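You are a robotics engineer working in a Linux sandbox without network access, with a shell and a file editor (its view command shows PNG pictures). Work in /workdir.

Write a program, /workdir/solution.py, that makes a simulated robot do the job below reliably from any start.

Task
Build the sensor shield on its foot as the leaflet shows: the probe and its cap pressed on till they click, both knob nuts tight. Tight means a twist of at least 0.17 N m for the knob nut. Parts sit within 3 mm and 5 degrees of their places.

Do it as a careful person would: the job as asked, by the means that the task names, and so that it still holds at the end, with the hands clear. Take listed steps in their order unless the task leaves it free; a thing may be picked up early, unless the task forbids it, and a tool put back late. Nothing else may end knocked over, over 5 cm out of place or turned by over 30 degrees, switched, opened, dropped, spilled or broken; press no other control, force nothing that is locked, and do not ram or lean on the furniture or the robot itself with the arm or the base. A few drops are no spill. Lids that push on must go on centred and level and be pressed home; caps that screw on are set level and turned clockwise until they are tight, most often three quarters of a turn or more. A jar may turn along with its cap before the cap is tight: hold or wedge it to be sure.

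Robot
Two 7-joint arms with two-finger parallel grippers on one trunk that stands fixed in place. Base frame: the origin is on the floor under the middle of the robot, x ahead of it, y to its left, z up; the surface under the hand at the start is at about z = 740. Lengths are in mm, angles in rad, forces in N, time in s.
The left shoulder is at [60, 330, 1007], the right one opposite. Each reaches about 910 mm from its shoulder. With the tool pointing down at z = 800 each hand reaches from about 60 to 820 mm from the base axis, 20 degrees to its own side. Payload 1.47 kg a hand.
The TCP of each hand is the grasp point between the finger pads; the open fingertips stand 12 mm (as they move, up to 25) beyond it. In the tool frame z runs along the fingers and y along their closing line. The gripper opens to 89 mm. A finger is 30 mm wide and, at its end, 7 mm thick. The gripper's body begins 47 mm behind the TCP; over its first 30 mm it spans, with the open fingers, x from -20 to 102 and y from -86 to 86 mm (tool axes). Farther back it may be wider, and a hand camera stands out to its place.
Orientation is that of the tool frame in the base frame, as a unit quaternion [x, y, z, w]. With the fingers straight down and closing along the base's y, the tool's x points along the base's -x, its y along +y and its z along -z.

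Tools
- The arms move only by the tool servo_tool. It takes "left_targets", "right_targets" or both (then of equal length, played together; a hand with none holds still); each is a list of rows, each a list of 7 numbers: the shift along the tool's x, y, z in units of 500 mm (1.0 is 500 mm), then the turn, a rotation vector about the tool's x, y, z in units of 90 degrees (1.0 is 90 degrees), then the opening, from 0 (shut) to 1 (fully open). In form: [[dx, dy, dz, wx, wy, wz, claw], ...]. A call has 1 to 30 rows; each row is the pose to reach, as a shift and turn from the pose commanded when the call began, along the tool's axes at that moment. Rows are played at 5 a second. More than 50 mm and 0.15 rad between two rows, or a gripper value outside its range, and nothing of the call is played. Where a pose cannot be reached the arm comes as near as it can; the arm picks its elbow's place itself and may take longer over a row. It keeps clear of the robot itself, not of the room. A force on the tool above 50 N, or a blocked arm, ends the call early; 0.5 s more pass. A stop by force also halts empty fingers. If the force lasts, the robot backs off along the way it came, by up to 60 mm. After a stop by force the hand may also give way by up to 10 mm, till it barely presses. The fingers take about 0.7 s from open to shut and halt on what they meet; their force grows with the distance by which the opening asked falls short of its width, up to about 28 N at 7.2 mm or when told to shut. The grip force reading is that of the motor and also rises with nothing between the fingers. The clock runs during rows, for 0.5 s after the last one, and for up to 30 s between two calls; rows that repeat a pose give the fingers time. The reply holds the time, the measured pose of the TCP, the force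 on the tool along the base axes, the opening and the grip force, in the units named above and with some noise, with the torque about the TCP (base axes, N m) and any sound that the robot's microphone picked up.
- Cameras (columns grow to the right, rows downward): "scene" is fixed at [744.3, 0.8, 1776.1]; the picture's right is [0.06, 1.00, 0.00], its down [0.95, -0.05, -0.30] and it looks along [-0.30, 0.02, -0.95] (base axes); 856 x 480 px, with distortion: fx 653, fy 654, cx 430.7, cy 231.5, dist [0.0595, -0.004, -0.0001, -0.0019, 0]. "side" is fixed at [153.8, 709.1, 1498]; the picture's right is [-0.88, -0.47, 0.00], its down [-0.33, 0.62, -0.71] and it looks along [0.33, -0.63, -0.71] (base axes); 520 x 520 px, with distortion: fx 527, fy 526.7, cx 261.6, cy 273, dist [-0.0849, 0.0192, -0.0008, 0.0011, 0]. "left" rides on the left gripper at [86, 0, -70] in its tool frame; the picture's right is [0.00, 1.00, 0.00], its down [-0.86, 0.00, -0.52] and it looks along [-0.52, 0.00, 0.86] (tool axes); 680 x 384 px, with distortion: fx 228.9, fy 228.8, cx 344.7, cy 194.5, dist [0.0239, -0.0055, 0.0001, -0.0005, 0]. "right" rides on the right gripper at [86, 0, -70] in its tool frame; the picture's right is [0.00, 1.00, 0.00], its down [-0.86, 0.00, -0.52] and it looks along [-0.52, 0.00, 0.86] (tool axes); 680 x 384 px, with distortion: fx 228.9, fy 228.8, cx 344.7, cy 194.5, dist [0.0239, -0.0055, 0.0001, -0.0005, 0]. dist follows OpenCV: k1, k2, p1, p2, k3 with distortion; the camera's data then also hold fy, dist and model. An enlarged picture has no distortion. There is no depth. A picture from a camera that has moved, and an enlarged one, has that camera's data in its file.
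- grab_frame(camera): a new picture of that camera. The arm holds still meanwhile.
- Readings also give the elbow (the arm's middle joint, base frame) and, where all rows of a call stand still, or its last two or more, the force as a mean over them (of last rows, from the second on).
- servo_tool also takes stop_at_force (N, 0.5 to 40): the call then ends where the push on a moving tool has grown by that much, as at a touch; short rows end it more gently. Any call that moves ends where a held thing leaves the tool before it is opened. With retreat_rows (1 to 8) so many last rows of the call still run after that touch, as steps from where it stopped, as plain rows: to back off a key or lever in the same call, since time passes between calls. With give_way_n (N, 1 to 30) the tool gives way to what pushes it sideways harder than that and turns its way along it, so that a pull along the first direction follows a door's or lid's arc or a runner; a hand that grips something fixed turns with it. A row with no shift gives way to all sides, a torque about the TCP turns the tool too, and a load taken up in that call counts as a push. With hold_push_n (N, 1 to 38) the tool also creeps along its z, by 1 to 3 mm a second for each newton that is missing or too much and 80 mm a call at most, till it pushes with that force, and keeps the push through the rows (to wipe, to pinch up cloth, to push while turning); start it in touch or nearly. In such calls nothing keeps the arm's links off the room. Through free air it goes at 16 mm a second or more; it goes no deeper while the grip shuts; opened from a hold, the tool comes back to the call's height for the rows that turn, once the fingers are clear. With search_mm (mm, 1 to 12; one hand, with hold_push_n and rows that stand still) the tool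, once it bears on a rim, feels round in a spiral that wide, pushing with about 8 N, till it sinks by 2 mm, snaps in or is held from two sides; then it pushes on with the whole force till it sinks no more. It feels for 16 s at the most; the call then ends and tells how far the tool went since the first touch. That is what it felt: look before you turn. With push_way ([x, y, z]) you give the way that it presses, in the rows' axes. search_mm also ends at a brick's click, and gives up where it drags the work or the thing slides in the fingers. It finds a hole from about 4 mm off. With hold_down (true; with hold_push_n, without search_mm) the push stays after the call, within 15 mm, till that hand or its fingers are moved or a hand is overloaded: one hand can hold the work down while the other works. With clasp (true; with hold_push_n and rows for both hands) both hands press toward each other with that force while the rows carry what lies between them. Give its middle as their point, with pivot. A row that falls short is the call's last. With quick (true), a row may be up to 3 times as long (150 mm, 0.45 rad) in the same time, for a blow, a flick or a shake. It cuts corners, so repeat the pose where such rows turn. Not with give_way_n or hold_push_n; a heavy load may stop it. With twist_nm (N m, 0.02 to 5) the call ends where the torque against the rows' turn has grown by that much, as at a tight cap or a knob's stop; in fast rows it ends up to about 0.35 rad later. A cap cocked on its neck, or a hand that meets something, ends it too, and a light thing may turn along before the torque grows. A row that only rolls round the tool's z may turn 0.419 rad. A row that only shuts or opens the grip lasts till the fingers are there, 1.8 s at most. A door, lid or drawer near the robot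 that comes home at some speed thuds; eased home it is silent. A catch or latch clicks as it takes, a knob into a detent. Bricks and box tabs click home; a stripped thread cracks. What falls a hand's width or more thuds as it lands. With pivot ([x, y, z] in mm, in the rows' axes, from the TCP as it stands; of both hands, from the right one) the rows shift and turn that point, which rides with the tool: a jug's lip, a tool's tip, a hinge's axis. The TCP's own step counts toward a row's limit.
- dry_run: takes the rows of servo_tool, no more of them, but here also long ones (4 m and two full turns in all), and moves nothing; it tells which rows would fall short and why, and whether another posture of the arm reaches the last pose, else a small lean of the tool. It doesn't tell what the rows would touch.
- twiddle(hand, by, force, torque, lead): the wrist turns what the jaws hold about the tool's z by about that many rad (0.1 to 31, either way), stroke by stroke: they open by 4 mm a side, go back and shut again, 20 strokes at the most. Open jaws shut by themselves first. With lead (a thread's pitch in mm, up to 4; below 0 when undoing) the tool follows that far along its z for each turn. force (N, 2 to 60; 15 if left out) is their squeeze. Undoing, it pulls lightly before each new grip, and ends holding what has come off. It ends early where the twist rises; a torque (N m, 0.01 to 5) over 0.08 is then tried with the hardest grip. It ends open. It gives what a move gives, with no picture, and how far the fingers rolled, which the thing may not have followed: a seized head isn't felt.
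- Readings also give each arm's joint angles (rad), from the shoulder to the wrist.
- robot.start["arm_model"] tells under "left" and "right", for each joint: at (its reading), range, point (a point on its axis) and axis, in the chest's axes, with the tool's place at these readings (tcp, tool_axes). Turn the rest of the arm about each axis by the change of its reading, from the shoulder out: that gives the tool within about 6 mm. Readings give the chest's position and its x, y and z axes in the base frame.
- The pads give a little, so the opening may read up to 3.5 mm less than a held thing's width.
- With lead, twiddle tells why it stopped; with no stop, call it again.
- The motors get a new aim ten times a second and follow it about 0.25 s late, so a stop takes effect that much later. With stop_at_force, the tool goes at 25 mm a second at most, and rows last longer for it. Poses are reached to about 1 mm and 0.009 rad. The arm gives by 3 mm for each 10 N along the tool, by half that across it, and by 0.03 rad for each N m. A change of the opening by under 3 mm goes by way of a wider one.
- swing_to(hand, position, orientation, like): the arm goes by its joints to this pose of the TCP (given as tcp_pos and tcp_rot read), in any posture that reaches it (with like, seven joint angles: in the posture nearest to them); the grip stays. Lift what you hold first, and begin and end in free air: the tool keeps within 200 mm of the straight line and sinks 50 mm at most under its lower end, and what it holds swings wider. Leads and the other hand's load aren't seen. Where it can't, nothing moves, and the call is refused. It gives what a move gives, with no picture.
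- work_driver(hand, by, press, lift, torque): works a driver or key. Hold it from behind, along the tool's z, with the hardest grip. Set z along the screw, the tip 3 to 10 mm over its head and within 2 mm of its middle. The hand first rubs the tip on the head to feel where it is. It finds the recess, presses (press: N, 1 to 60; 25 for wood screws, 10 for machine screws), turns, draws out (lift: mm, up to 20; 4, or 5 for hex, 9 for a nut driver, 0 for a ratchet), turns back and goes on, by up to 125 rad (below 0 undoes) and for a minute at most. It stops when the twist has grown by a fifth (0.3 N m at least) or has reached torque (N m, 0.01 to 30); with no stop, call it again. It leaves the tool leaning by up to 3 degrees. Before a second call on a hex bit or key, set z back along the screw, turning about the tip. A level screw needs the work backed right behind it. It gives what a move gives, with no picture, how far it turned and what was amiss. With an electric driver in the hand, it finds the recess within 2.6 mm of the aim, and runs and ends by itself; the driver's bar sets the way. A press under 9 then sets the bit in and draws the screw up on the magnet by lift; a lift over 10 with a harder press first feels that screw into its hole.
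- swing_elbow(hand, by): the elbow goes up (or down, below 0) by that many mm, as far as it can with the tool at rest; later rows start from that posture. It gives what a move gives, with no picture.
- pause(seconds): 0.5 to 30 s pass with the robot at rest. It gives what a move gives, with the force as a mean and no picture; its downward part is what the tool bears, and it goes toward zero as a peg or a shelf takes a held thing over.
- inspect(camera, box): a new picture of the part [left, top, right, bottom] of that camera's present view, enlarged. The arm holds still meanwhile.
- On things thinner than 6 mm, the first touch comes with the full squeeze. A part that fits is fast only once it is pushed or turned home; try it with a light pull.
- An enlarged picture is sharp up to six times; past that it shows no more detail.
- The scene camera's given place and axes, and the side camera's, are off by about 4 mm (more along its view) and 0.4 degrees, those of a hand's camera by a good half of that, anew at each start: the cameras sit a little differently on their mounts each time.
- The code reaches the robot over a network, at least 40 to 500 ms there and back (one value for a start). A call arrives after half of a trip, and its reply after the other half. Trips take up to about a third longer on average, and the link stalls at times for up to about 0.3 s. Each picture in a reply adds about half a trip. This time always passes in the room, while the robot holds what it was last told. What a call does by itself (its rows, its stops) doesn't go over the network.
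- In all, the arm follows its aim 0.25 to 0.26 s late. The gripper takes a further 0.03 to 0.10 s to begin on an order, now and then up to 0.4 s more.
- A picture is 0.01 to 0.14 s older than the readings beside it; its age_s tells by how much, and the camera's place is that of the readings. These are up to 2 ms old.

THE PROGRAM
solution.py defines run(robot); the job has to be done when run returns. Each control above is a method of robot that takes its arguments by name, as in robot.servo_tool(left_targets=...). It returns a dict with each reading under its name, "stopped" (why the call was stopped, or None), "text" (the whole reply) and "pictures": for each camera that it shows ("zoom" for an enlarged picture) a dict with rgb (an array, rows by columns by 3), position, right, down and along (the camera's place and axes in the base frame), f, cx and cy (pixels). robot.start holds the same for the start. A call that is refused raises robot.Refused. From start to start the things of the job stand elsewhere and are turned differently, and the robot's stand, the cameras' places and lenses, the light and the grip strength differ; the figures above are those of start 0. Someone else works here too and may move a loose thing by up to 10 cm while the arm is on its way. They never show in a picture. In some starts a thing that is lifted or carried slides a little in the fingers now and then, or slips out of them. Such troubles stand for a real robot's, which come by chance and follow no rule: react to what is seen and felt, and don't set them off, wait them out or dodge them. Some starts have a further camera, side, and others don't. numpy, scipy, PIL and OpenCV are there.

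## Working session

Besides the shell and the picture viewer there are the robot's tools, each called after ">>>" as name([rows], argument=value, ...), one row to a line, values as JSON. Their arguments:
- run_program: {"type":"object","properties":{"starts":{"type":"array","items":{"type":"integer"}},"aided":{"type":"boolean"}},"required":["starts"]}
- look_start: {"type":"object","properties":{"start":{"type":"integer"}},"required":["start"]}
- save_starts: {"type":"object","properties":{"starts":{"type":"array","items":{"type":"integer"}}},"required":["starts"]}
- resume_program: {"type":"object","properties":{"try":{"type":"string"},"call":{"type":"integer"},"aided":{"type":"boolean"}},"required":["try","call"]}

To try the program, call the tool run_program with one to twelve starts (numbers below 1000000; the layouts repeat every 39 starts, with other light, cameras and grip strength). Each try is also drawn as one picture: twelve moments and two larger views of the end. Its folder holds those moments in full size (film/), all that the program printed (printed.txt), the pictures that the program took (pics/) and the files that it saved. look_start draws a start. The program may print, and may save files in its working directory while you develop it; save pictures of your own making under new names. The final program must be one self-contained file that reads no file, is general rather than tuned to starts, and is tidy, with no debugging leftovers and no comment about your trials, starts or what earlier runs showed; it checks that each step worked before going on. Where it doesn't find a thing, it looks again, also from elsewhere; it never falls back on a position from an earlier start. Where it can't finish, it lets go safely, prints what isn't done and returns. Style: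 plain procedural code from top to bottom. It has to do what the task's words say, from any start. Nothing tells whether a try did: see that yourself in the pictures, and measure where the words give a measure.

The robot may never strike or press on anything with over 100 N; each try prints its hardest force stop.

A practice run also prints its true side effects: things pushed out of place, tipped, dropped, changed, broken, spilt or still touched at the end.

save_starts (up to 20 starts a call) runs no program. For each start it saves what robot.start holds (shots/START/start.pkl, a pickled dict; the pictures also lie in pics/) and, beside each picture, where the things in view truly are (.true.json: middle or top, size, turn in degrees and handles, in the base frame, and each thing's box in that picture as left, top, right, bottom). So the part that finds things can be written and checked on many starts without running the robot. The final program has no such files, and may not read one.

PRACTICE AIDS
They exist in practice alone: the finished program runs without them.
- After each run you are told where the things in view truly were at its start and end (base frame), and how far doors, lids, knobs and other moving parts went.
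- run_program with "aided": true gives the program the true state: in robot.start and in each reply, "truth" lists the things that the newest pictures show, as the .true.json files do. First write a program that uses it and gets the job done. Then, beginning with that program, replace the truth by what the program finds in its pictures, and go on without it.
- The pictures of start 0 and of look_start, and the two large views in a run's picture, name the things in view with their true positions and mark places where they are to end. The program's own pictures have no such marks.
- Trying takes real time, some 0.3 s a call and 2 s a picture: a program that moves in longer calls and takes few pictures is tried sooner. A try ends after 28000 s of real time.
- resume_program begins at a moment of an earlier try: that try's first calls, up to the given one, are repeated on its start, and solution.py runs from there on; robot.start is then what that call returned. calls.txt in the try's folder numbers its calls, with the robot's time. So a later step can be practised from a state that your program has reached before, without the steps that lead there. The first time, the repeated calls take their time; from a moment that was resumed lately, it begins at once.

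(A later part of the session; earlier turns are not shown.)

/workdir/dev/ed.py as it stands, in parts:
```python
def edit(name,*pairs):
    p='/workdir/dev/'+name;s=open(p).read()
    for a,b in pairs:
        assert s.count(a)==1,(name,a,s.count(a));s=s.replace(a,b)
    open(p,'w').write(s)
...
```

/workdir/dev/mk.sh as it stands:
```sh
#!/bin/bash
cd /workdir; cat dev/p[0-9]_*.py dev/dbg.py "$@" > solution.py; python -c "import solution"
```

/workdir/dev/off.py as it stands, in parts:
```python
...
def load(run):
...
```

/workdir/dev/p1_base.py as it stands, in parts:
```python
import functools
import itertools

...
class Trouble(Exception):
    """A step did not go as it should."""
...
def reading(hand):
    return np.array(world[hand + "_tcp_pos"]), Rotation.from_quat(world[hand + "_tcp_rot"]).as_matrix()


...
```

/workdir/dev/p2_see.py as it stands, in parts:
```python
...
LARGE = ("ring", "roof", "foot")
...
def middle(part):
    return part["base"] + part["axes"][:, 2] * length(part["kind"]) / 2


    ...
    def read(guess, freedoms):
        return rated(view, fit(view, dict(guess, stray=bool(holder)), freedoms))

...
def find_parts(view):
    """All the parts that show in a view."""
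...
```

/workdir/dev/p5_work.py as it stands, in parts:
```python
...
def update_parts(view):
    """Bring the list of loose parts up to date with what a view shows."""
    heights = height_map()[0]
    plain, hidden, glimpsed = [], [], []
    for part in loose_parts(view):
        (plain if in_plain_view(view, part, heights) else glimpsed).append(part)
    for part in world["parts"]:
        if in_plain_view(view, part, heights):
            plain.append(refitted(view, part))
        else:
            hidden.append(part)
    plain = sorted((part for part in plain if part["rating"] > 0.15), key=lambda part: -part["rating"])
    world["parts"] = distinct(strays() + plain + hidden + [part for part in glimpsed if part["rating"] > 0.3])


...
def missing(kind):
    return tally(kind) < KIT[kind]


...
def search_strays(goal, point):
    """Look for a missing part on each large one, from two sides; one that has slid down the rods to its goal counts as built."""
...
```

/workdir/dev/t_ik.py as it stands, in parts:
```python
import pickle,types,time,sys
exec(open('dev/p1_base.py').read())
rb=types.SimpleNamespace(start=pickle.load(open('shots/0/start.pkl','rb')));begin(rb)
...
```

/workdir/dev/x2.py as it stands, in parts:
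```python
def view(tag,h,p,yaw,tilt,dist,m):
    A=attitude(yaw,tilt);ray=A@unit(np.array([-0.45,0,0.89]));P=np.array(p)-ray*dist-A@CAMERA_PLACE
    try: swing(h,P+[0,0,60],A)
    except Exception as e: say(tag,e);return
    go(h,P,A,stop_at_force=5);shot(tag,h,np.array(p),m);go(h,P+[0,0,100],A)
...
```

```bash
cd /workdir; cat dev/p2_see.py
```

```text
# ---------------------------------------------------------------- shapes

ROD_SPAN = 37.0
ROD_TOP = 118.0
HOLES = [(ROD_SPAN, 3.45), (-ROD_SPAN, 3.45)]

# Each part is round: (height, radius) corners of its profile, then further rims as (height, offset, radius).
SHAPES = {
    "spacer": ([(0, 7), (16, 7)], [(0, 0, 3.5), (16, 0, 3.5)]),
    "nut": ([(0, 7.7), (3.8, 7.7), (3.8, 11.35), (18, 11.35)], [(0, 0, 3.8), (18, 0, 3.1)]),
    "probe": ([(0, 8), (25.4, 8), (25.4, 6), (30.8, 6), (31.5, 2), (47, 2)], []),
    "cap": ([(0, 9.45), (25, 9.45), (28, 9.3)], [(0, 0, 6)]),
    "ring": ([(0, 58.3), (14.4, 47.2), (14.4, 25.1), (24, 25.1)], [(24, 0, 22.4)] + [(14.4, *hole) for hole in HOLES]),
    "roof": ([(0, 58.3), (14.4, 47.2), (14.4, 8), (25.5, 8)], [(14.4, *hole) for hole in HOLES]),
    "foot": ([(0, 60), (16, 60), (16, 11), (23, 11)], [(23, 0, 8.5)]),
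    "socket": ([(-7, 11), (0, 11)], [(0, 0, 8.5)]),
    "rod": ([(-20, 3), (-2, 3), (0, 2)], []),
    "stem": ([(-100, 3), (-2, 3), (0, 2)], []),
    "hole": ([(0, 3.45)], []),
}
LARGE = ("ring", "roof", "foot")


def length(kind):
    return max(height for height, _ in SHAPES[kind][0])


def radius(kind):
    return max(across for _, across in SHAPES[kind][0])


def standing(kind, base, yaw=0.0):
    """A part by its base's middle and its axes: along its holes, across them, and from its base to its top."""
    return {"kind": kind, "base": np.array(base, float), "axes": turn(np.radians(yaw) * UP)}


def tipped(kind, spot, yaw, lean):
    """A part that rests over a spot, with its axis tipped from the vertical towards yaw; at 90 degrees it lies."""
    part = {"kind": kind, "base": np.zeros(3), "axes": Rotation.from_euler("ZY", [yaw, lean], degrees=True).as_matrix()}
    return dict(part, base=spot - bulk(part) * [1, 1, 0] - bottom(part) * UP)


def middle(part):
    return part["base"] + part["axes"][:, 2] * length(part["kind"]) / 2


def bulk(part):
    """The middle of a part's body, which for the probe leaves out its thin tip."""
    return part["base"] + part["axes"][:, 2] * min(13.0, length(part["kind"]) / 2)


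def upright(part):
    return part["axes"][2, 2] > 0.7


def on_end(part):
    return abs(part["axes"][2, 2]) > 0.97


def bottom(part):
    rise, slope = part["axes"][2, 2], np.linalg.norm(part["axes"][:2, 2])
    return part["base"][2] + min(height * rise - across * slope for height, across in SHAPES[part["kind"]][0])


def rim_points(part):
    """Points round the corners of a part's profile."""
    circle = np.array([heading(angle) for angle in range(0, 360, 10)])
    points = np.vstack([circle * across + height * UP for height, across in SHAPES[part["kind"]][0]])
    return part["base"] + points @ part["axes"].T


def moved(part, move):
    """The part shifted, and turned about its middle."""
    spin = turn(move[3:])
    return dict(part, base=middle(part) + move[:3] + spin @ (part["base"] - middle(part)), axes=spin @ part["axes"])


def outline(part, eye):
    """Points on the edges of a part that show from a place, and the edges' directions there."""
    corners, rims = SHAPES[part["kind"]]
    eye = (eye - part["base"]) @ part["axes"]
    points, along = [], []
    for height, offset, across in [(height, 0, across) for height, across in corners if height > -20] + rims:
        angles = np.linspace(0, 2 * np.pi, int(np.clip(4 * across, 16, 56)), endpoint=False)
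        points.append(np.column_stack([offset + across * np.cos(angles), across * np.sin(angles), height + 0 * angles]))
        along.append(np.column_stack([-np.sin(angles), np.cos(angles), 0 * angles]))
    for (low, across), (high, across_high) in zip(corners, corners[1:]):
        if across == across_high and np.hypot(*eye[:2]) > 1.2 * across:
            heights = np.arange(low + 0.5, high, 1.5)
            for side in (1, -1):
                angle = np.arctan2(eye[1], eye[0]) + side * np.arccos(across / np.hypot(*eye[:2]))
                points.append([[across * np.cos(angle), across * np.sin(angle), height] for height in heights])
                along.append(np.tile(UP, (len(heights), 1)))
    points, along = np.vstack(points), np.vstack(along)
    way = points + unit(eye - points) * np.array([0.7, 1.5, 3, 6, 10, 16, 25])[:, None, None]
    heights, radii = np.transpose(corners)
    solid = np.interp(way[..., 2], heights + np.linspace(-0.12, 0.12, len(corners)), radii, left=0, right=0)
    shown = (np.hypot(way[..., 0], way[..., 1]) > solid - 0.1).all(0)
    return part["base"] + points[shown] @ part["axes"].T, along[shown] @ part["axes"].T


# ---------------------------------------------------------------- matching shapes to pictures

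def sample(image, pixels):
    """Values of an image at pixels given in rows and columns of any number; zero outside it."""
    flat = np.clip(pixels.reshape(-1, 2), -9, 9999).astype(np.float32)
    padded = np.vstack([flat, np.zeros((-len(flat) % 1024, 2), np.float32)]).reshape(-1, 1024, 2)
    values = cv2.remap(image, padded, None, cv2.INTER_LINEAR)
    return values.reshape((-1,) + image.shape[2:])[:len(flat)].reshape(pixels.shape[:-1] + image.shape[2:])


def in_sight(view, points):
    pixels = project(view, points)
    return ((pixels > 1) & (pixels < np.array(view["rgb"].shape[1::-1]) - 2)).all(-1)


def past_fingers(view, points):
    """Which points the fingers do not hide or touch."""
    place, axes = view["tool"]
    eye, rays = (view["position"] - place) @ axes, (points - view["position"]) @ axes + 1e-9
    gap, tip = view["picture"]["opening"] / 2 - 0.4, fingertip(view["picture"]["opening"])
    clear = np.ones(len(points), bool)
    for side in (1, -1):
        for box in (((-16, gap, tip - 45), (16, gap + 14, tip + 0.5)), ((-14, gap, -90), (14, gap + 50, tip - 42))):
            crossings = (np.array(box) * [1, side, 1] - eye)[:, None] / rays
            clear &= crossings.min(0).max(1) > np.minimum(crossings.max(0).min(1), 1.0)
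    return clear


def past_mat(view, points):
    """Which points the mat's raised edge does not hide."""
    rays = view["position"] - points
    return (points[:, 2] > MAT_Z - 1) | ~world["mat"][cells(points + rays * (MAT_Z - points[:, 2:]) / rays[:, 2:])]


def pixel_size(view, point):
    return float((point - view["position"]) @ view["axes"][:, 2] / view["f"])


def edge_field(view, level):
    """The direction of the picture's edges (as a doubled angle), whatever their contrast, blurred by level."""
    fields = view["picture"].setdefault("edges", {})
    if 0 not in fields:
        tone = cv2.GaussianBlur(np.log(view["rgb"].astype(np.float32) + 12), (0, 0), 1.0)
        tone = tone @ np.array([[0.33, 1.5, 0], [0.34, -1.5, -1.5], [0.33, 0, 1.5]], np.float32)
        across, down = cv2.Sobel(tone, -1, 1, 0) / 8, cv2.Sobel(tone, -1, 0, 1) / 8
        peak = cv2.dilate((across ** 2 + down ** 2).sum(-1), np.ones((5, 5), np.uint8)) + 0.015 ** 2
        fields[0] = np.dstack([(across ** 2 - down ** 2).sum(-1), 2 * (across * down).sum(-1)]) / peak[..., None]
    if level not in fields:
        fields[level] = cv2.GaussianBlur(fields[0], (0, 0), 2 ** (level / 2) * 0.6)
    return fields[level]


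def evidence(view, part, moves, level=0):
    """For points of a part's outline: how well the picture's edges run along it after each of some small
    moves (from -1 to 1), the share of the outline that each point stands for, and its pixel."""
    points, along = outline(part, view["position"])
    shown = in_sight(view, points) & past_fingers(view, points) & past_mat(view, points)
    if shown.mean() < 0.4:
        return np.zeros((len(moves), 1)), np.ones(1), np.zeros((1, 2))
    points, along = points[shown], along[shown]
    pixels = project(view, points)
    steps = project(view, points + 0.1 * along) - pixels + 1e-9
    (x, y), shares = unit(steps).T, np.linalg.norm(steps, axis=1)
    places = (points - middle(part)) @ turn(moves[:, 3:]).transpose(0, 2, 1) + middle(part) + moves[:, None, :3]
    field = sample(edge_field(view, level), project(view, places))
    return field[..., 0] * (y * y - x * x) - field[..., 1] * 2 * x * y, shares / shares.sum(), pixels


def fit(view, part, freedoms, rounds=9, pull=0.0):
    """Move a part, by up to each of the given moves either way, to where its edges agree best with a view."""
    freedoms = np.array(freedoms, float)
    count = {1: 15, 2: 5, 3: 4}.get(len(freedoms), 2)
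    grid = np.stack(np.meshgrid(*[np.arange(-count, count + 1) / count] * len(freedoms)), -1).reshape(-1, len(freedoms))
    sweep = np.linalg.norm(freedoms[:, :3], axis=1) + np.linalg.norm(freedoms[:, 3:], axis=1) * radius(part["kind"])
    spacing = sweep.max() / count / max(pixel_size(view, middle(part)), 0.02)
    total = np.zeros(len(freedoms))
    for _ in range(rounds):
        level = int(np.clip(np.round(2 * np.log2(spacing)), 0, 8))
        values, shares, _ = evidence(view, part, grid @ freedoms, level)
        scores = values @ shares
        best = np.argmax(scores - (pull * abs(scores.max()) + 1e-6) * ((total + grid) ** 2).sum(1))
        part, total = moved(part, grid[best] @ freedoms), total + grid[best]
        if spacing < 0.4:
            break
        grid, spacing = grid * 0.4, spacing * 0.4
    return dict(part, score=float(scores[best]))


def scan(view, part, reach, pull=0.0, step=0.25, level=1):
    """A part moved level, over a whole grid of steps, to where its edges agree best with a view."""
    steps = np.mgrid[-reach:reach + 0.1:step, -reach:reach + 0.1:step].reshape(2, -1).T
    moves = np.column_stack([steps, np.zeros((len(steps), 4))])
    values, shares, _ = evidence(view, part, moves, level)
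    best = np.argmax(values @ shares - pull * np.minimum(np.linalg.norm(steps, axis=1), 2))
    return fit(view, moved(part, moves[best]), level_moves(1.2 * step), 9 if step < 1 else 1)


def level_moves(reach, twist=0.0):
    """The freedoms of a part that rests on a level surface."""
    return [[reach, 0, 0, 0, 0, 0], [0, reach, 0, 0, 0, 0]] + [[0, 0, 0, 0, 0, np.radians(twist)]] * (twist > 0)


# ---------------------------------------------------------------- colours

def green(rgb):
    rgb = rgb + 4.0
    return (rgb[..., 1] > 1.1 * rgb[..., 0]) & (rgb[..., 1] > 1.04 * rgb[..., 2])


def materials(view):
    """Masks of the materials in a view, told apart by their colour against the mat's in the same camera."""
    if "materials" not in view["picture"]:
        tone = np.log((cv2.GaussianBlur(view["rgb"].astype(np.float32), (0, 0), 1.2) + 4) / world[view["hand"]]["mat colour"])
        red, blue = tone[..., 0] - tone[..., 1] - 0.30, tone[..., 2] - tone[..., 1] - 0.18
        warm, pink, light = 0.66 * red - 0.75 * blue, 0.75 * red + 0.66 * blue, tone.mean(-1)
        mat = (pink < -0.22) & (warm < 0.12)
        grey = ~mat & (warm < 0.15)
        brown = warm > 0.48
        table = (abs(warm - 0.35) < 0.1) & (pink > -0.09)
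        beige = ~(mat | grey | brown) & (pink < (np.median(pink[table]) if table.mean() > 0.1 else -0.02) - 0.035)
        masks = {"mat": mat, "wood": ~(mat | grey | brown | beige), "beige": beige, "brown": brown,
                 "grey": grey | (light < -0.9) & ~mat, "dark": light < -0.45, "white": grey & (light > 0.2),
                 "glare": view["rgb"].max(-1) > 248}
        view["picture"]["materials"] = {name: mask.astype(np.float32) for name, mask in masks.items()}
    return view["picture"]["materials"]


def silhouette(view, part, grown=0.0):
    """A mask of the pixels that a part covers."""
    mask = np.zeros(view["rgb"].shape[:2], np.uint8)
    corners = SHAPES[part["kind"]][0]
    circle = np.array([heading(angle) for angle in range(0, 360, 12)])
    for ends in zip(corners, corners[1:]):
        points = np.vstack([circle * (across + grown) + UP * (height + side * grown)
                            for (height, across), side in zip(ends, (-1, 1))])
        pixels = np.clip(project(view, part["base"] + points @ part["axes"].T), -3000, 3000)
        cv2.fillConvexPoly(mask, cv2.convexHull(pixels.round().astype(np.int32)), 1)
    return mask > 0


# ---------------------------------------------------------------- finding parts

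MAP_CORNER = np.array([0.0, -800.0])
MAP_SIZE = (1100, 1600)
COLOURS = {"spacer": "grey", "nut": "grey", "probe": "beige", "cap": "brown", "ring": "white", "roof": "white", "foot": "grey"}


def cells(points):
    """Indices into the maps of the table, which have a cell for each mm."""
    index = np.clip(np.rint(points[..., :2] - MAP_CORNER), 0, np.array(MAP_SIZE) - 1).astype(int)
    return index[..., 0], index[..., 1]


def plane(z, step=1):
    x, y = np.mgrid[0:MAP_SIZE[0]:step, 0:MAP_SIZE[1]:step].astype(np.float32)
    return np.dstack([x + MAP_CORNER[0], y + MAP_CORNER[1], np.full_like(x, z)])


def surface(point, holder=None):
    """The level on which a thing rests at a point: the flat top of a given large part, the mat, or the table."""
    if holder:
        height, across = SHAPES[holder["kind"]][0][1]
        if 22 * (holder["kind"] == "ring") <= np.linalg.norm((point - holder["base"])[:2]) < across:
            return holder["base"][2] + height
    return MAT_Z if world["mat"][cells(point)] else TABLE_Z


def blobs(view, material, inner, outer, least):
    """Places where a material fills a band of radii but not a wider band, seen from above."""
    points = plane(MAT_Z + 5, 2)
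    pixels = project(view, points)
    shown = in_sight(view, points).astype(np.float32)
    mask = cv2.morphologyEx(sample(materials(view)[material], pixels), cv2.MORPH_CLOSE, np.ones((5, 5), np.uint8)) * shown
    distance = 2 * np.hypot(*np.mgrid[-(outer[1] // 2):outer[1] // 2 + 1, -(outer[1] // 2):outer[1] // 2 + 1])
    shares = []
    for low, high in (inner, outer):
        band = ((distance >= low) & (distance <= high)).astype(np.float32)
        seen = cv2.filter2D(shown, -1, band / band.sum())
        shares.append(cv2.filter2D(mask, -1, band / band.sum()) / np.maximum(seen, 0.6))
    response = cv2.GaussianBlur(shares[0] - shares[1], (0, 0), 1.2)
    peaks = (response > least) & (response >= cv2.dilate(response, np.ones((inner[1] + 1,) * 2, np.uint8)))
    return pixels[peaks]


def resting(view, pixel, height):
    """The point on a pixel's ray that is a given height over the mat or the table."""
    point = at_height(view, pixel, MAT_Z + height)
    return at_height(view, pixel, surface(point) + height)


def fluting(view, nut):
    """How well the picture's edges on a nut's side run along its axis, as its flutes do: from -1 to 1."""
    normals = np.array([heading(angle) for angle in range(0, 360, 5)]) @ nut["axes"].T
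    facing = normals[normals @ unit(view["position"] - middle(nut)) > 0.35]
    if len(facing) == 0:
        return 0.0
    points = np.vstack([nut["base"] + radius("nut") * facing + height * nut["axes"][:, 2] for height in (7, 10, 13, 16)])
    x, y = unit(project(view, points + 0.1 * nut["axes"][:, 2]) - project(view, points)).T
    field = sample(edge_field(view, 2), project(view, points))
    return float(np.mean(field[:, 0] * (y * y - x * x) - field[:, 1] * 2 * x * y))


def rated(view, part):
    """The part with a rating of how its edges show all round, and of its colour against that round it."""
    masks, inside = materials(view), silhouette(view, part, -0.7)
    around = silhouette(view, part, 3.5) & ~silhouette(view, part, 1.2)
    values, shares, pixels = evidence(view, part, np.zeros((1, 6)), 1)
    if not inside.any() or not around.any() or len(shares) < 10:
        return dict(part, rating=0.0)
    sector = np.digitize(np.arctan2(*(pixels - shares @ pixels).T), np.linspace(-np.pi, np.pi, 7)[1:-1])
    sectors = np.sort(np.bincount(sector, values[0] * shares, 6) / (np.bincount(sector, shares, 6) + 1e-3))
    colour = masks[COLOURS[part["kind"]]]
    rating = (values[0] @ shares + sectors[:2].mean()) / 2 * (1 - 0.6 * colour[around].mean() * (not part.get("stray")))
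    rating *= min(1.0, np.maximum(colour, 0.6 * masks["glare"])[inside].mean() + 0.25)
    if part["kind"] == "nut":
        rating *= min(1.0, masks["dark"][inside].mean() + 0.4) * np.clip(1 + 2 * fluting(view, part), 0.5, 1.1)
    if part["kind"] == "spacer":
        rating *= min(1.0, 2.4 - 1.9 * masks["dark"][inside].mean())
    if part["kind"] == "probe":
        rating *= max(0.6, 1 - 2 * masks["mat"][inside].mean())
    if part["kind"] in LARGE and not part.get("stray"):
        core = silhouette(view, dict(part, kind="socket", base=part["base"] + 15 * UP))
        hollow = (masks["mat"] + masks["wood"])[core].sum() > 0.3 * core.sum()
        rating *= 1.0 if hollow == (part["kind"] == "ring") else 0.5
    if abs(bottom(part) - surface(bulk(part))) > 3 and not part.get("stray"):
        rating *= 0.6
    whole = in_sight(view, outline(part, view["position"])[0]).mean()
    return dict(part, rating=float(rating * whole ** 0.5), grain=pixel_size(view, middle(part)) / whole ** 4)


def seated(view, part, pixel, level):
    """A part moved so that it rests on a level and shows at a pixel."""
    return moved(part, np.r_[at_height(view, pixel, level + bulk(part)[2] - bottom(part)) - bulk(part), 0, 0, 0])


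def tipped_guesses(view, pixel, kind, level, leans):
    """Rough readings of a blob as a part that lies or leans, the likeliest first."""
    guesses = [fit(view, seated(view, tipped(kind, np.zeros(3), yaw, lean), pixel, level), level_moves(5), 1)
               for lean in leans for yaw in range(0, 180 if kind == "spacer" and lean == 90 else 360, 20)]
    return sorted(guesses, key=lambda guess: -guess["score"] - (fluting(view, guess) if kind == "nut" else 0))


def propped(view, guess, level):
    """A reading of a part that leans on something; having more freedom, it counts for less."""
    part = fit(view, guess, level_moves(2, 14) + [np.r_[0, 0, 0, 0.25 * guess["axes"][:, 1]]])
    part = rated(view, seated(view, part, project(view, bulk(part)), level))
    return dict(part, rating=0.8 * part["rating"])


def small_part(view, pixel, kind, holder=None):
    """The best reading of a blob as a small part of one kind: on end, lying, or else leaning.
    With a holder, it is a stray: a part that has fallen on or against that large one."""
    def read(guess, freedoms):
        return rated(view, fit(view, dict(guess, stray=bool(holder)), freedoms))

    spot = at_height(view, pixel, holder["base"][2] + 20 if holder else MAT_Z + 5)
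    levels = {surface(spot + 10 * heading(angle), holder) for angle in range(0, 360, 90)}
    readings = []
    for level in levels:
        base = at_height(view, pixel, level + length(kind) * 0.45) - UP * length(kind) * 0.45
        readings += [read(tipped(kind, base, 0, lean), level_moves(7)) for lean in ((0, 180) if kind in ("nut", "cap") else (0,))]
        readings += [read(guess, level_moves(2, 14))
                     for guess in tipped_guesses(view, pixel, kind, level, (90,))[:2 if kind == "spacer" else 4]]
    if pixel_size(view, spot) < 0.5 and 0.06 < max(reading["rating"] for reading in readings) < (0.45 if holder else 0.3):
        for level in levels:
            guesses = tipped_guesses(view, pixel, kind, level, (20, 46, 68, 115, 150)[:3 if kind == "spacer" else 5])
            readings += [propped(view, dict(guess, stray=bool(holder)), level) for guess in guesses[:4]]
    return max(readings, key=lambda reading: reading["rating"])


def hole_line(view, part):
    """A ring or the roof turned about its axis to where its holes show."""
    angles = np.radians(np.arange(0, 360))
    circle = np.column_stack([np.cos(angles), np.sin(angles), 0 * angles]) * ROD_SPAN + 13 * UP
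    pixels = project(view, part["base"] + circle @ part["axes"].T)
    light = sample(view["rgb"].astype(np.float32), pixels).mean(-1)
    dip = np.maximum(ndimage.grey_closing(light, 25, mode="wrap") - light, 0)
    best = np.argmax(ndimage.gaussian_filter1d(dip[:180] + dip[180:], 3, mode="wrap"))
    return moved(part, np.r_[0, 0, 0, part["axes"][:, 2] * angles[best]])


def turned_to_holes(view, part):
    """A held ring or the roof turned about its axis, by a little, to where the rims of its holes show."""
    angles = np.radians(np.arange(-24, 24.1, 0.2))
    shifts = ROD_SPAN * np.column_stack([np.cos(angles) - 1, np.sin(angles), 0 * angles]) @ part["axes"].T
    scores = -0.03 * np.minimum(abs(angles) / 0.03, 1.0)
    for side in (1, -1):
        hole = dict(part, kind="hole", base=part["base"] + part["axes"] @ [side * ROD_SPAN, 0, 14.4])
        values, shares, _ = evidence(view, hole, np.hstack([side * shifts, 0 * shifts]), 3)
        scores = scores + values @ shares
    return moved(part, np.r_[0, 0, 0, part["axes"][:, 2] * angles[np.argmax(scores)]])


def refitted(view, part):
    """A part that rests on the table, moved by a little to where a view shows it, and rated."""
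    return rated(view, fit(view, part, level_moves(2, 0 if on_end(part) and part["kind"] not in LARGE else 4)))


def large_part(view, pixel, kind):
    """The best reading of a blob as a ring, the roof or the foot."""
    part = fit(view, standing(kind, resting(view, pixel, 8) - UP * 8), level_moves(10))
    if kind != "foot":
        part = fit(view, hole_line(view, part), level_moves(1.5, 3))
    return rated(view, part)


def tilted(view, part):
    """A reading of a ring or the roof that may be propped up in any way; having more freedom, it counts for less."""
    depth = np.r_[4 * unit(middle(part) - view["position"]), 0, 0, 0]
    freedoms = np.array(level_moves(2) + [depth, [0, 0, 0, 0.05, 0, 0], [0, 0, 0, 0, 0.05, 0]])
    for _ in range(3):
        starts = [part, moved(part, 3 * depth), moved(part, -3 * depth)]
        starts += [moved(part, np.r_[0, 0, 0, 0.17 * heading(angle)]) for angle in range(0, 360, 60)]
        part = max((fit(view, start, freedoms, 3) for start in starts), key=lambda seen: seen["score"])
    part = rated(view, fit(view, dict(hole_line(view, part), stray=True), freedoms / 2))
    return dict(part, rating=0.85 * part["rating"])


def find_parts(view):
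    """All the parts that show in a view."""
    if "parts" not in view:
        found = [large_part(view, pixel, kind) for pixel in blobs(view, "grey", (30, 52), (64, 72), 0.45) for kind in LARGE]
        for material in ("grey", "beige", "brown"):
            for pixel in blobs(view, material, (0, 6), (17, 21), 0.42):
                found += [small_part(view, pixel, kind) for kind in COLOURS if COLOURS[kind] == material and kind not in LARGE]
        view["parts"] = distinct(sorted((part for part in found if part["rating"] > 0.1), key=lambda part: -part["rating"]))
    return view["parts"]


def overlap(part, other):
    """Whether two parts take up the same place; a stray does not take up that of the large part under it."""
    for upper, lower in ((part, other), (other, part)):
        if upper.get("stray") and lower["kind"] in LARGE and (upper["kind"] not in LARGE or lower["rating"] > 0.3):
            return np.linalg.norm(bulk(upper) - bulk(lower)) < 10 and upper["kind"] == lower["kind"]
    apart = np.linalg.norm((bulk(part) - bulk(other))[:2])
    return apart < 0.8 * (radius(part["kind"]) + radius(other["kind"]))


def distinct(parts):
    """Of parts that take up the same place, the first."""
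    kept = []
    for part in parts:
        if not any(overlap(part, other) for other in kept):
            kept.append(part)
    return kept


def map_mat(views):
    """Find the mat: its colour in each camera, and its outline."""
    points, mat = plane(MAT_Z), np.zeros(MAP_SIZE, bool)
    for view in views:
        mat |= green(sample(view["rgb"], project(view, points)))
    labels = ndimage.label(ndimage.binary_opening(mat, np.ones((9, 9))))[0]
    if labels.max() == 0:
        raise Trouble("the mat is not in sight")
    mat = labels == np.bincount(labels[labels > 0]).argmax()
    for hand in {view["hand"] for view in views}:
        colours = [sample(view["rgb"], project(view, points[mat][::50])) for view in views if view["hand"] == hand]
        colours = np.vstack(colours)
        world[hand]["mat colour"] = np.median(colours[green(colours)], axis=0).astype(np.float32) + 4
    centre, size, angle = cv2.minAreaRect(np.argwhere(mat.T).astype(np.float32))
    corners = cv2.boxPoints((centre, (size[0] + 6, size[1] + 6), angle))
    world["mat"] = cv2.fillConvexPoly(np.zeros(MAP_SIZE, np.uint8), corners.round().astype(np.int32), 1) > 0
    world["mat limits"] = corners.min(0)[::-1] + MAP_CORNER, corners.max(0)[::-1] + MAP_CORNER
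```

```bash
cd /workdir; cat dev/p3_map.py; cat dev/off.py dev/t18.py
```

```text
# ---------------------------------------------------------------- the table as a height map

def disc(size):
    return cv2.getStructuringElement(cv2.MORPH_ELLIPSE, (size, size))


def seen_as(views, mask_of, z):
    """The cells that show in some view as a given mask, taken at one height."""
    points = plane(z)
    return np.any([sample(mask_of(view).astype(np.float32), project(view, points)) > 0.5 for view in views], axis=0)


def part_pixels(view):
    masks = [silhouette(view, part, 2.0) for part in find_parts(view) if part["rating"] > 0.21]
    return np.any(masks + [np.zeros(view["rgb"].shape[:2], bool)], axis=0)


def open_ground(view):
    return sum(materials(view)[name] for name in ("wood", "beige", "mat")) + part_pixels(view) > 0


def peg_pixels(view):
    return (materials(view)["mat"] + materials(view)["grey"] + part_pixels(view)) == 0


def map_ground(views):
    """Heights of all that is no part: table, mat, the mat's pegs, and whatever stands round the mat."""
    mat, (low, high) = world["mat"].astype(np.uint8), world["mat limits"]
    ground = np.where(mat, MAT_Z, TABLE_Z).astype(np.float32)
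    pegs = seen_as(views, peg_pixels, MAT_Z + 5) & ~seen_as(views, lambda view: materials(view)["mat"], MAT_Z + 5)
    ground[ndimage.binary_opening(pegs & (cv2.erode(mat, disc(17)) > 0), np.ones((2, 2)))] = MAT_Z + 10
    x, y, _ = plane(0).transpose(2, 0, 1)
    beside = (y < low[1] - 16) | (y > high[1] + 16)
    taken = np.where(beside, ~seen_as(views, open_ground, TABLE_Z + 80), ~seen_as(views, open_ground, TABLE_Z))
    taken = ndimage.binary_fill_holes(cv2.morphologyEx((taken & (x > low[0])).astype(np.uint8), cv2.MORPH_CLOSE, disc(15)))
    taken = (cv2.morphologyEx(taken.astype(np.uint8), cv2.MORPH_OPEN, disc(41)) > 0) & (cv2.dilate(mat, disc(33)) == 0)
    ground[taken] = TABLE_Z + np.where(beside, 88, np.minimum(60 + 3.5 * np.cumsum(taken, axis=0), 260))[taken]
    ground[np.hypot(x, y) < 110] = 1100
    world["ground"] = ground


def paint(heights, part):
    """Raise a height map to the top of a part."""
    reach = int(radius(part["kind"]) + length(part["kind"]) / 2) + 2
    x, y = cells(middle(part))
    window = heights[max(x - reach, 0):x + reach, max(y - reach, 0):y + reach]
    corner = np.array([max(x - reach, 0), max(y - reach, 0)]) + MAP_CORNER
    if upright(part) and on_end(part):
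        across = np.linalg.norm(np.indices(window.shape).transpose(1, 2, 0) + corner - part["base"][:2], axis=-1)
        heights, radii = np.array(SHAPES[part["kind"]][0], float)[::-1].T
        top = part["base"][2] + np.interp(across, np.maximum.accumulate(radii) + 1e-3 * np.arange(len(radii)), heights, right=-999)
    else:
        points = rim_points(part)
        hull = cv2.convexHull((points[:, :2] - corner)[:, ::-1].round().astype(np.int32))
        top = cv2.fillConvexPoly(np.zeros(window.shape), hull, points[:, 2].max())
    np.maximum(window, top, out=window, casting="unsafe")


def rods(foot):
    return [standing("rod", foot["base"] + side * ROD_SPAN * foot["axes"][:, 0] + ROD_TOP * UP) for side in (1, -1)]


def tower_top():
    """The uppermost large part on the foot, or the foot."""
    return [part for part in world["built"] if part["kind"] in LARGE][-1]


def height_map(*without):
    """The heights of everything but some parts, with a narrow and with a wide margin round each thing."""
    heights = world["ground"].copy()
    for part in world["parts"] + world["built"] + world["rods"]:
        if not any(part is other for other in without):
            paint(heights, part)
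    return [cv2.dilate(heights, disc(size)) for size in (5, 13)]


# ---------------------------------------------------------------- the hand among the things

RISE = 20.0


def box_points(x, y, z, spacing):
    """Points on the faces of a box."""
    ticks = [np.linspace(low, high, int((high - low) / spacing) + 2) for low, high in (x, y, z)]
    points = np.stack(np.meshgrid(*ticks), -1).reshape(-1, 3)
    return points[((points == points.min(0)) | (points == points.max(0))).any(1)]


@functools.cache
def hand_points(width):
    """Points on the gripper, its camera and the wrist, in the tool's axes."""
    gap, tip = width / 2, fingertip(width)
    finger = [box_points((-15, 15), (gap, gap + 7), (tip - 40, tip), 3.5),
              box_points((-10, 10), (gap + 7, gap + 14), (tip - 48, tip - 7), 5)]
    finger += [box_points((-13, 13), (gap + out, gap + out + 8), (tip - 40 - 0.55 * out, tip - 35 - 0.55 * out), 6)
               for out in range(14, 48, 8)]
    finger = np.vstack(finger)
    body = [box_points((-21, 23), (-54, 54), (-80, -45), 6), box_points((-38, 38), (-54, 54), (-150, -80), 9),
            box_points((-55, -30), (-19, 19), (-118, -75), 7), box_points((68, 106), (-24, 24), (-95, -55), 7),
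            box_points((38, 68), (-8, 8), (-125, -85), 7), box_points((-60, 60), (-60, 60), (-300, -150), 25)]
    return np.vstack([finger, finger * [1, -1, 1]] + body)


def riding_points(hand):
    """Points on a hand and on what it holds."""
    held = world[hand]["held"]
    return np.vstack([hand_points(round(opening(hand)))] + ([rim_points(held)] if held else []))


def headroom(heights, points, place, axes):
    """How far points that ride with the tool could go down from a pose before they touch something."""
    points = place + points @ axes.T
    return float((points[:, 2] - heights[cells(points)]).min())


def raised(place, height):
    return np.array([place[0], place[1], max(place[2], height)])


def ascent(hand, joints):
    """The arm's postures as the tool rises in steps from where some joint angles have it, as far as it reaches."""
    (place, axes, _), postures = forward(hand, joints), []
    while joints is not None and place[2] + RISE * len(postures) < 1180:
        postures.append(joints)
        joints = reach_from(hand, joints, place + RISE * len(postures) * UP, axes)
    return postures


def route(hand, goal, may_rise):
    """A clear way to a posture: how far the tool first rises, the postures that it swings through, and how far it then sinks."""
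    heights, points = height_map()[1], riding_points(hand)
    wide = np.maximum(cv2.dilate(heights, np.ones((25, 25), np.uint8)), MAT_Z + 20)
    ends = [ascent(hand, joint_angles(hand))[:None if may_rise else 1], ascent(hand, goal)]
    lows = np.array([forward(hand, end[0])[0][2] for end in ends])
    shares = np.linspace(0, 1, 25)
    best, least = None, np.inf
    for arch, height in itertools.product((0.0, 0.25, 0.5), np.arange(lows.min(), 1180, RISE)):
        first, last = np.clip(np.round((height - lows) / RISE), 0, [len(end) - 1 for end in ends]).astype(int)
        way = np.linspace(ends[0][first], ends[1][last], len(shares))
        way[:, 1] -= arch * np.sin(np.pi * shares)
        poses = [forward(hand, joints)[:2] for joints in way]
        lack = sum(max(0.0, 22 - headroom(wide, points, *pose)) for pose in poses)
        if lack < least - 8 - 40 * arch and all(headroom(heights, points, *pose) > 2 for pose in poses[1:]):
            best, least = (first * RISE, way, last * RISE), lack
        if least <= 8:
            break
    if best is None:
        raise Trouble(f"the {hand} hand finds no clear way")
    return best


def cross_over(hand, way, place, axes):
    """Swing through some postures to a pose, in stages that keep close to them; tells whether nothing stopped the arm."""
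    last = len(way) - 1
    stride = int(last / np.ceil(abs(np.diff(way, axis=0)).sum(0)[:6].max() / 0.9 + 1e-3))
    stride = min(stride, 6) if abs(way[last // 2] - (way[0] + way[last]) / 2).max() > 0.1 else stride
    here = 0
    while here < last:
        there = last if here + 1.5 * stride > last else here + stride
        try:
            if not swing(hand, *((place, axes) if there == last else forward(hand, way[there])[:2]), way[there]):
                return False
            here = there
        except Trouble:
            if stride < 3:
                raise
            stride //= 2
    return True


def travel(hand, place, axes):
    """Bring the tool to a pose over everything on the table: up as far as needed, across, and down."""
    goal = posture(hand, place, axes)
    if goal is None:
        raise Trouble(f"the {hand} hand does not reach {place.round()}")
    world[hand]["parked"] = False
    for may_rise in (True, True, False):
        rise, way, fall = route(hand, goal, may_rise)
        if not rise:
            break
        if nudge(hand, rise * UP)["stopped"]:
            raise Trouble(f"the {hand} hand was stopped on its way up")
    if (not cross_over(hand, way, place + fall * UP, axes) or fall and slide(hand, place, axes)["stopped"]
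            or np.linalg.norm(tool(hand)[0] - place) > 8):
        raise Trouble(f"the {hand} hand did not get to {place.round()}")


def park(hand):
    """Take a hand out to its own side, clear of the other."""
    if not world[hand]["parked"]:
        side = 1 if hand == "left" else -1
        travel(hand, shoulder(hand) + 350 * heading(side * 45) + 20 * UP, attitude(side * 135))
        world[hand]["parked"] = True


def make_way_for(hand):
    park(HANDS[1 - HANDS.index(hand)])


# ---------------------------------------------------------------- looking round

def overview(hand, point):
    """A wide view of the table round a point, from well above it."""
    make_way_for(hand)
    away = (point - shoulder(hand)) * [1, 1, 0]
    place = raised(point - unit(away) * (np.linalg.norm(away) - np.clip(np.linalg.norm(away), 290, 640)), 1000)
    yaw = max(0, bearing(away) + 20) if hand == "left" else min(0, bearing(away) - 20)
    if opening(hand) < 80 and not world[hand]["held"]:
        slide(hand, width=FULL_OPENING)
    travel(hand, place, attitude(yaw))
    return enlarge(hand, [133, 0, 547, 234])


def survey(look=lambda hand, point: [overview(hand, point)]):
    """Views that cover the mat and the table round it, from other places each time."""
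    low, high = world["mat limits"]
    shift = 50 * min(world["surveys"], 1) * heading(137 * world["surveys"])
    world["surveys"] += 1
    points = [np.array([high[0] + x, (low[1] + high[1]) / 2 + y, MAT_Z]) + shift
              for x, y in ((-250, -330), (-60, -330), (-60, 0), (-250, 0), (-250, 330), (-60, 330))]
    return [view for point in points for view in look("right" if point[1] < 0 else "left", point)]


def overview_and_details(hand, point):
    """A wide view, and enlarged ones of the small things in it that are hard to make out."""
    view = overview(hand, point)
    doubtful = [part for part in loose_parts(view, 0.1) if part["kind"] not in LARGE and part["rating"] < 0.35]
    return [view] + [look_at(hand, middle(part), 45) for part in doubtful[:5]]


def loose_parts(view, least=0.17):
    """The parts in a view that lie on the mat or the table."""
    tower = np.any([silhouette(view, part) for part in world["built"]], axis=0).astype(np.float32)
    return [part for part in find_parts(view) if part["kind"] != "foot" and part["rating"] > least
            and world["ground"][cells(middle(part))] < MAT_Z + 20 and sample(tower, project(view, middle(part)[None]))[0] < 0.5
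            and np.linalg.norm((middle(part) - world["built"][0]["base"])[:2]) > radius("foot") + radius(part["kind"]) - 4]


def strays():
    return [part for part in world["parts"] if part.get("stray")]


def take_stock(views):
    """List the loose parts anew from some views, which do not show the strays."""
    parts = [part for view in views for part in loose_parts(view)]
    world["parts"] = distinct(strays() + sorted(parts, key=lambda part: -part["rating"] / part["grain"] ** 0.3))


def find_foot(views):
    """The foot, turned to where its rods show."""
    feet = [(part, view) for view in views for part in find_parts(view) if part["kind"] == "foot" and part["rating"] > 0.25]
    if not feet:
        raise Trouble("the foot is not in sight")
    yaw = max(range(0, 180, 5), key=lambda yaw: sum(fit(view, dict(rod, kind="stem"), level_moves(2.5), 2)["score"]
                                                    for foot, view in feet for rod in rods(standing("foot", foot["base"], yaw))))
    return standing("foot", max(feet, key=lambda found: found[0]["rating"])[0]["base"], yaw)


def foot_views(hand, foot):
    """Views of the socket and the rods from all round."""
    make_way_for(hand)
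    centre, views = foot["base"] + 80 * UP, []
    for index, angle in enumerate(range(30, 360, 60)):
        for tilt in ((0, -20, 35), (35, 0, -20), (-20, 0, 35))[index % 3]:
            axes = attitude(bearing(centre - shoulder(hand)) + angle, tilt)
            ray = axes @ unit(np.array([-0.35, 0, 1]))
            place = centre - axes @ CAMERA_PLACE - ray * (110 - axes[2] @ -CAMERA_PLACE) / -ray[2]
            if posture(hand, place, axes) is not None and headroom(height_map()[1], hand_points(89), place, axes) > 20:
                travel(hand, place, axes)
                views.append(look_at(hand, [rod["base"] for rod in rods(foot)] + [foot["base"] + 20 * UP], 18))
                break
    return views


def calibrate(hand, views, foot):
    """Find how a hand's camera sits on its mount, and the foot's pose as that hand has it."""
    def landmarks(values):
        posed = standing("foot", foot["base"] + values[6:9], bearing(foot["axes"][:, 0]) + values[9])
        return [dict(posed, kind="socket", base=posed["base"] + 23 * UP)] + rods(posed)

    def misses(values):
        marks = landmarks(values)
        errors = []
        for picture, index, pixel in matches:
            view, point = mounted(hand, picture, values[:6], np.zeros(3)), marks[index]["base"]
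            errors += list((project(view, point) - pixel) * pixel_size(view, point) / 0.15)
        return np.r_[errors, values / [3, 3, 3, 6, 6, 6, 10, 10, 3, 10]]

    values = np.zeros(10)
    for reach in (11.0, 6.0, 3.0, 1.0):
        matches = []
        for view in (mounted(hand, view["picture"], values[:6], np.zeros(3)) for view in views):
            for index, mark in enumerate(landmarks(values)):
                mark = scan(view, mark, reach)
                if mark["score"] > 0.15:
                    matches.append((view["picture"], index, project(view, mark["base"])))
        values = least_squares(misses, values, loss="soft_l1" if reach > 5 else "cauchy", f_scale=2.0).x
    if (abs(misses(values)[:-10].reshape(-1, 2)).max(1) < 4).sum() < 8:
        raise Trouble(f"the {hand} camera cannot make out the rods")
    world[hand]["mount"] = values[:6]
    return standing("foot", foot["base"] + values[6:9], bearing(foot["axes"][:, 0]) + values[9])


def get_bearings():
    """Map the table, calibrate both cameras on the foot, and list the parts."""
    world.update(parts=[], built=[], rods=[], ground=np.full(MAP_SIZE, 900, np.float32))
    map_mat([mounted(hand, world["pictures"][hand]) for hand in HANDS])
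    views = survey()
    map_mat(views)
    foot = find_foot(views)
    map_ground(views)
    world.update(built=[foot], rods=rods(foot))
    feet = {hand: calibrate(hand, foot_views(hand, foot), foot) for hand in HANDS}
    yaw = np.mean([bearing(posed["axes"][:, 0] @ foot["axes"]) for posed in feet.values()]) + bearing(foot["axes"][:, 0])
    foot = standing("foot", [*feet["left"]["base"][:2], MAT_Z], yaw)
    for hand in HANDS:
        world[hand]["bias"] = feet[hand]["base"] - foot["base"]
    world.update(built=[foot], rods=rods(foot))
    views = [mounted(view["hand"], view["picture"]) for view in views]
    map_mat(views)
    map_ground(views)
    take_stock(views)
# offline helpers
import pickle,glob,sys,json,types,time,os
for f in sorted(glob.glob('/workdir/dev/p[0-9]_*.py')): exec(compile(open(f).read(),f,'exec'))
sys.path.insert(0,'/workdir/dev');from mont import mont
np.set_printoptions(suppress=True,precision=2,linewidth=170)
def truth(s):
    T={}
    for f in glob.glob(f'/workdir/shots/{s%39}/pics/*.true.json'):
        for t in json.load(open(f))['things']: T[(t['name'],tuple(t['centre']))]=t
    return list(T.values())
def setup(s):
    rb=types.SimpleNamespace(start=pickle.load(open(f'/workdir/shots/{s%39}/start.pkl','rb')));begin(rb)
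def draw(view,parts,scale=1,label=True):
    im=cv2.resize(np.ascontiguousarray(view['rgb'][...,::-1]),None,fx=scale,fy=scale,interpolation=cv2.INTER_CUBIC)
    for p in parts:
        uv=(project(view,outline(p,view['position'])[0])+.5)*scale-.5
        for u in uv: cv2.circle(im,(int(round(u[0]*4)),int(round(u[1]*4))),3,(0,0,255),-1,shift=2)
        if label and len(uv): cv2.putText(im,f"{p['kind'][:3]}{'' if upright(p) else 'L'} {p.get('rating',p.get('score',0)):.2f}",(int(uv[:,0].mean())-25,int(uv[:,1].max())+14),0,.5,(255,255,0),1,cv2.LINE_AA)
    return im
def load(run):
    D=pickle.load(open(run+'/log.pkl','rb'));s=int(run.rstrip('/').split('start')[1]);setup(s)
    for k,x in D['world'].items():
        if k in('mat','ground'): x=cv2.imdecode(x,-1);x=x>0 if k=='mat' else x.astype(np.float32)
        world[k]=x
    V=[]
    for e in D['log']:
        pic=dict(e['pic'],rgb=cv2.imdecode(e['jpg'],1));pic.setdefault('opening',e['width']);pic.pop('edges',None);pic.pop('materials',None)
        v=mounted(e['hand'],pic);v.update({k:e[k] for k in e if k not in('pic','jpg','parts')});v['known']=e['parts'];V.append(v)
    return V
def restore(run,i):
    D=pickle.load(open(run+'/log.pkl','rb'));setup(int(run.split('start')[1]));W=D['ck'][i][1]
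    world.update(W);world['mat']=cv2.imdecode(W['mat'],-1)>0;world['ground']=cv2.imdecode(W['ground'],-1).astype(np.float32)
    world['pictures']={h:dict(W['lens'][h],rgb=np.zeros((384,680,3),np.uint8)) for h in HANDS}
# show views with held/known parts: RUN:i,j
exec(open('/workdir/dev/off.py').read())
ims=[]
for a in sys.argv[1:]:
    run,sel=a.split(':');V=load('runs/'+run)
    for i in map(int,sel.split(',')):
        v=V[i];v=dict(v,**{k:x for k,x in mounted(v['hand'],v['picture'],v['mount'],v['bias']).items() if k in('position','axes','tool')});ps=[p for p in v['known']+v['built'][-2:] if in_sight(v,middle(p)[None])[0]]
        if v['held']: ps.append(in_room(v['held'],*v['tool']))
        im=draw(v,ps,1,False);cv2.putText(im,f"{run[4:]} {i} {v['tag']}",(5,20),0,.7,(0,255,255),2);ims.append(cv2.resize(im,(422,238),interpolation=cv2.INTER_AREA))
ims+=[ims[0]*0]*(-len(ims)%3)
cv2.imwrite('m.png',np.vstack([np.hstack(ims[i:i+3]) for i in range(0,len(ims),3)]))
```

```bash
cd /workdir; python dev/t18.py 027_start43:38,39,40,43 027_start60:112,113,27,59 027_start39:93
```

```text
(no output)
```

View /workdir/m.png

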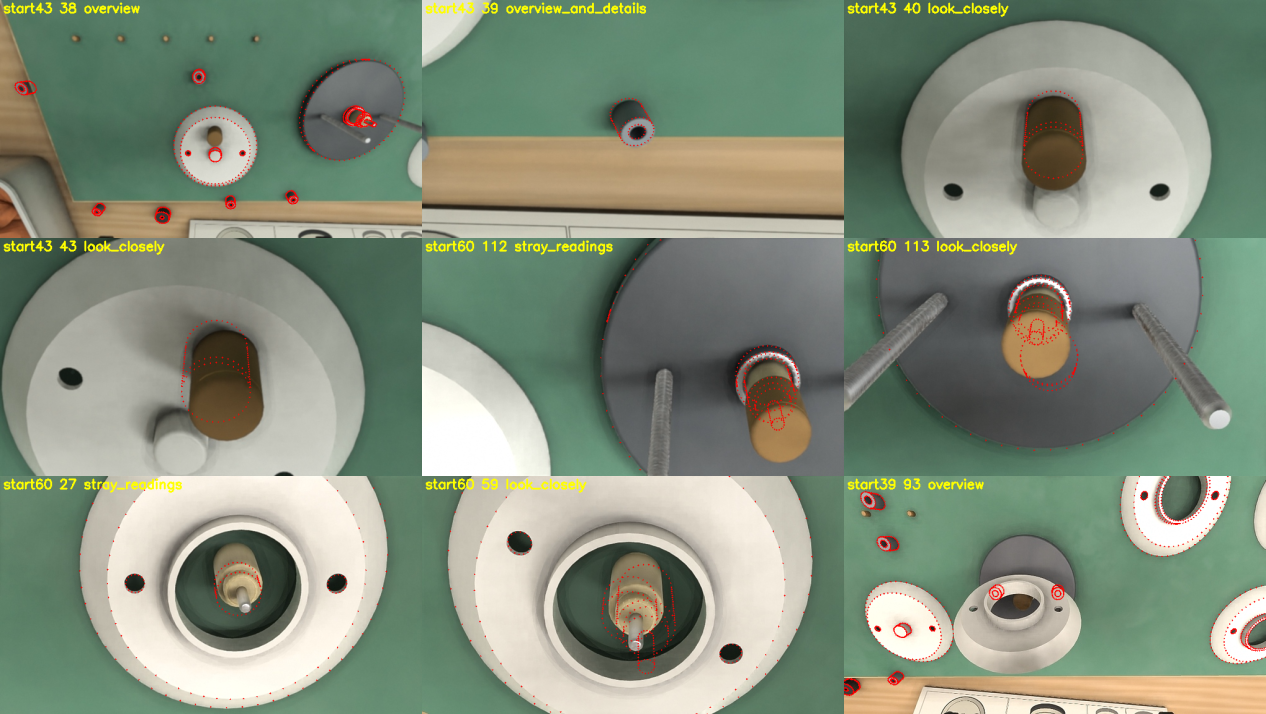

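```bash
cd /workdir; ls runs/027_start45 runs/027_start45/pics | head -30; ls runs/027_start45/pics | wc -l; sed -n '1,12p;300,312p' runs/027_start45/calls.txt | cut -c1-220; du -sh runs/027_start45; df -h /workdir | tail -1; cat dev/ed.py
```

```text
runs/027_start45:
calls.txt
film
film.png
log.pkl
o.txt
pics
printed.txt
solution.py

runs/027_start45/pics:
000_left.json
000_left.png
000_right.json
000_right.png
000_scene.json
000_scene.png
000_side.json
000_side.png
006_zoom.json
006_zoom.png
008_zoom.json
008_zoom.png
015_zoom.json
015_zoom.png
017_zoom.json
017_zoom.png
021_zoom.json
021_zoom.png
023_zoom.json
238
1 2.2 s swing_to
2 4.0 s swing_to
3 5.7 s swing_to
4 7.1 s swing_to
5 7.4 s inspect
6 9.3 s swing_to
7 9.6 s inspect
8 11.7 s swing_to
9 13.5 s swing_to
10 15.9 s swing_to
11 17.7 s swing_to
12 18.1 s inspect
300 551.1 s servo_tool
301 552.0 s servo_tool
302 553.0 s servo_tool
303 554.0 s servo_tool
304 555.1 s servo_tool
305 556.7 s servo_tool
306 557.9 s servo_tool
307 558.2 s inspect
308 559.4 s servo_tool
309 560.5 s servo_tool
310 562.8 s swing_to
311 563.1 s inspect
312 565.6 s servo_tool
47M	runs/027_start45
/dev/vda        252G  5.5G   76G   7% /
def edit(name,*pairs):
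    p='/workdir/dev/'+name;s=open(p).read()
    for a,b in pairs:
        assert s.count(a)==1,(name,a,s.count(a));s=s.replace(a,b)
    open(p,'w').write(s)
def between(name,a,b):
    s=open('/workdir/dev/'+name).read();i=s.index(a);return s[i:s.index(b,i+1)] if b else s[i:]
```

```bash
cd /workdir; mkdir -p bak27; cp dev/p[1-5]_*.py bak27/; python - <<'EOF'
exec(open('/workdir/dev/ed.py').read())
edit('p1_base.py',("import functools\n",'''"""Builds the sensor shield on its foot.

The hand cameras are calibrated on the foot's rods, and the parts are found by matching their outlines to the pictures.
Each part is looked at from close by, taken, seen in the fingers and put in its place, by way of a free spot if it lies
badly: the probe and its cap till they click, spacers, rings and roof over the rods, then the nuts, which are run down
and tightened against the wrist's torque reading. Lengths are in mm, in the base frame.
"""
import functools
'''))
edit('p2_see.py',
("""        view["parts"] = distinct(sorted((part for part in found if part["rating"] > 0.1), key=lambda part: -part["rating"]))
""","""        view["parts"] = distinct(ranked(part for part in found if part["rating"] > 0.1))
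"""),
("""def distinct(parts):
""","""def ranked(parts, merit=lambda part: part["rating"]):
    \"\"\"Parts by their merit, but well seen large ones first: a small one that shows on top of them is not on the table.\"\"\"
    return sorted(parts, key=lambda part: (part["kind"] in LARGE and part["rating"] > 0.33, merit(part)), reverse=True)


def distinct(parts):
"""))
edit('p3_map.py',
("""sorted(parts, key=lambda part: -part["rating"] / part["grain"] ** 0.3))""","""ranked(parts, lambda part: part["rating"] / part["grain"] ** 0.3))"""))
edit('p5_work.py',
("""    plain = sorted((part for part in plain if part["rating"] > 0.15), key=lambda part: -part["rating"])
""","""    plain = ranked(part for part in plain if part["rating"] > 0.15)
"""),
("""            return move
    raise Trouble(f"no {kind} is found that a hand can take")
""","""            return move
    if missing(kind):
        search_strays(goals[0], goals[0]["base"])
    raise Trouble(f"no {kind} is found that a hand can take")
"""))
EOF
cat dev/p[1-5]_*.py > /tmp/clean.py; python - <<'EOF'
import ast,re
s=open('/tmp/clean.py').read();t=ast.parse(s)
names=[n.name for n in t.body if isinstance(n,ast.FunctionDef)]+[x.id for n in t.body if isinstance(n,ast.Assign) for x in n.targets if isinstance(x,ast.Name)]
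print('unused',[n for n in names if len(re.findall(r'\b'+n+r'\b',s))<2]); print('dups',{n for n in names if names.count(n)>1})
print('long',[(i+1,len(l)) for i,l in enumerate(s.split('\n')) if len(l)>140])
EOF
python -m pyflakes /tmp/clean.py 2>&1 | head
cat > dev/t24.py <<'EOF'
exec(open('/workdir/dev/off.py').read())
V=load('runs/027_start43')
for i in (38,40):
    v=V[i];print(i,[(p['kind'],middle(p).round().tolist(),round(p['rating'],2)) for p in find_parts(v)])
EOF
python dev/t24.py
```

```text
unused []
dups set()
long [(1155, 151), (1587, 141)]
python3.13: No module named pyflakes
38 [('roof', [580.0, -50.0, 764.0], 0.45), ('foot', [529.0, 120.0, 762.0], 0.42), ('spacer', [488.0, -69.0, 759.0], 0.58), ('spacer', [500.0, -288.0, 748.0], 0.49), ('nut', [695.0, -138.0, 751.0], 0.41), ('spacer', [684.0, -243.0, 748.0], 0.37), ('spacer', [672.0, -26.0, 747.0], 0.33), ('spacer', [654.0, 68.0, 759.0], 0.3)]
40 [('roof', [580.0, -50.0, 764.0], 0.26)]
```

```bash
cd /workdir; dev/mk.sh
```

```text
(no output)
```

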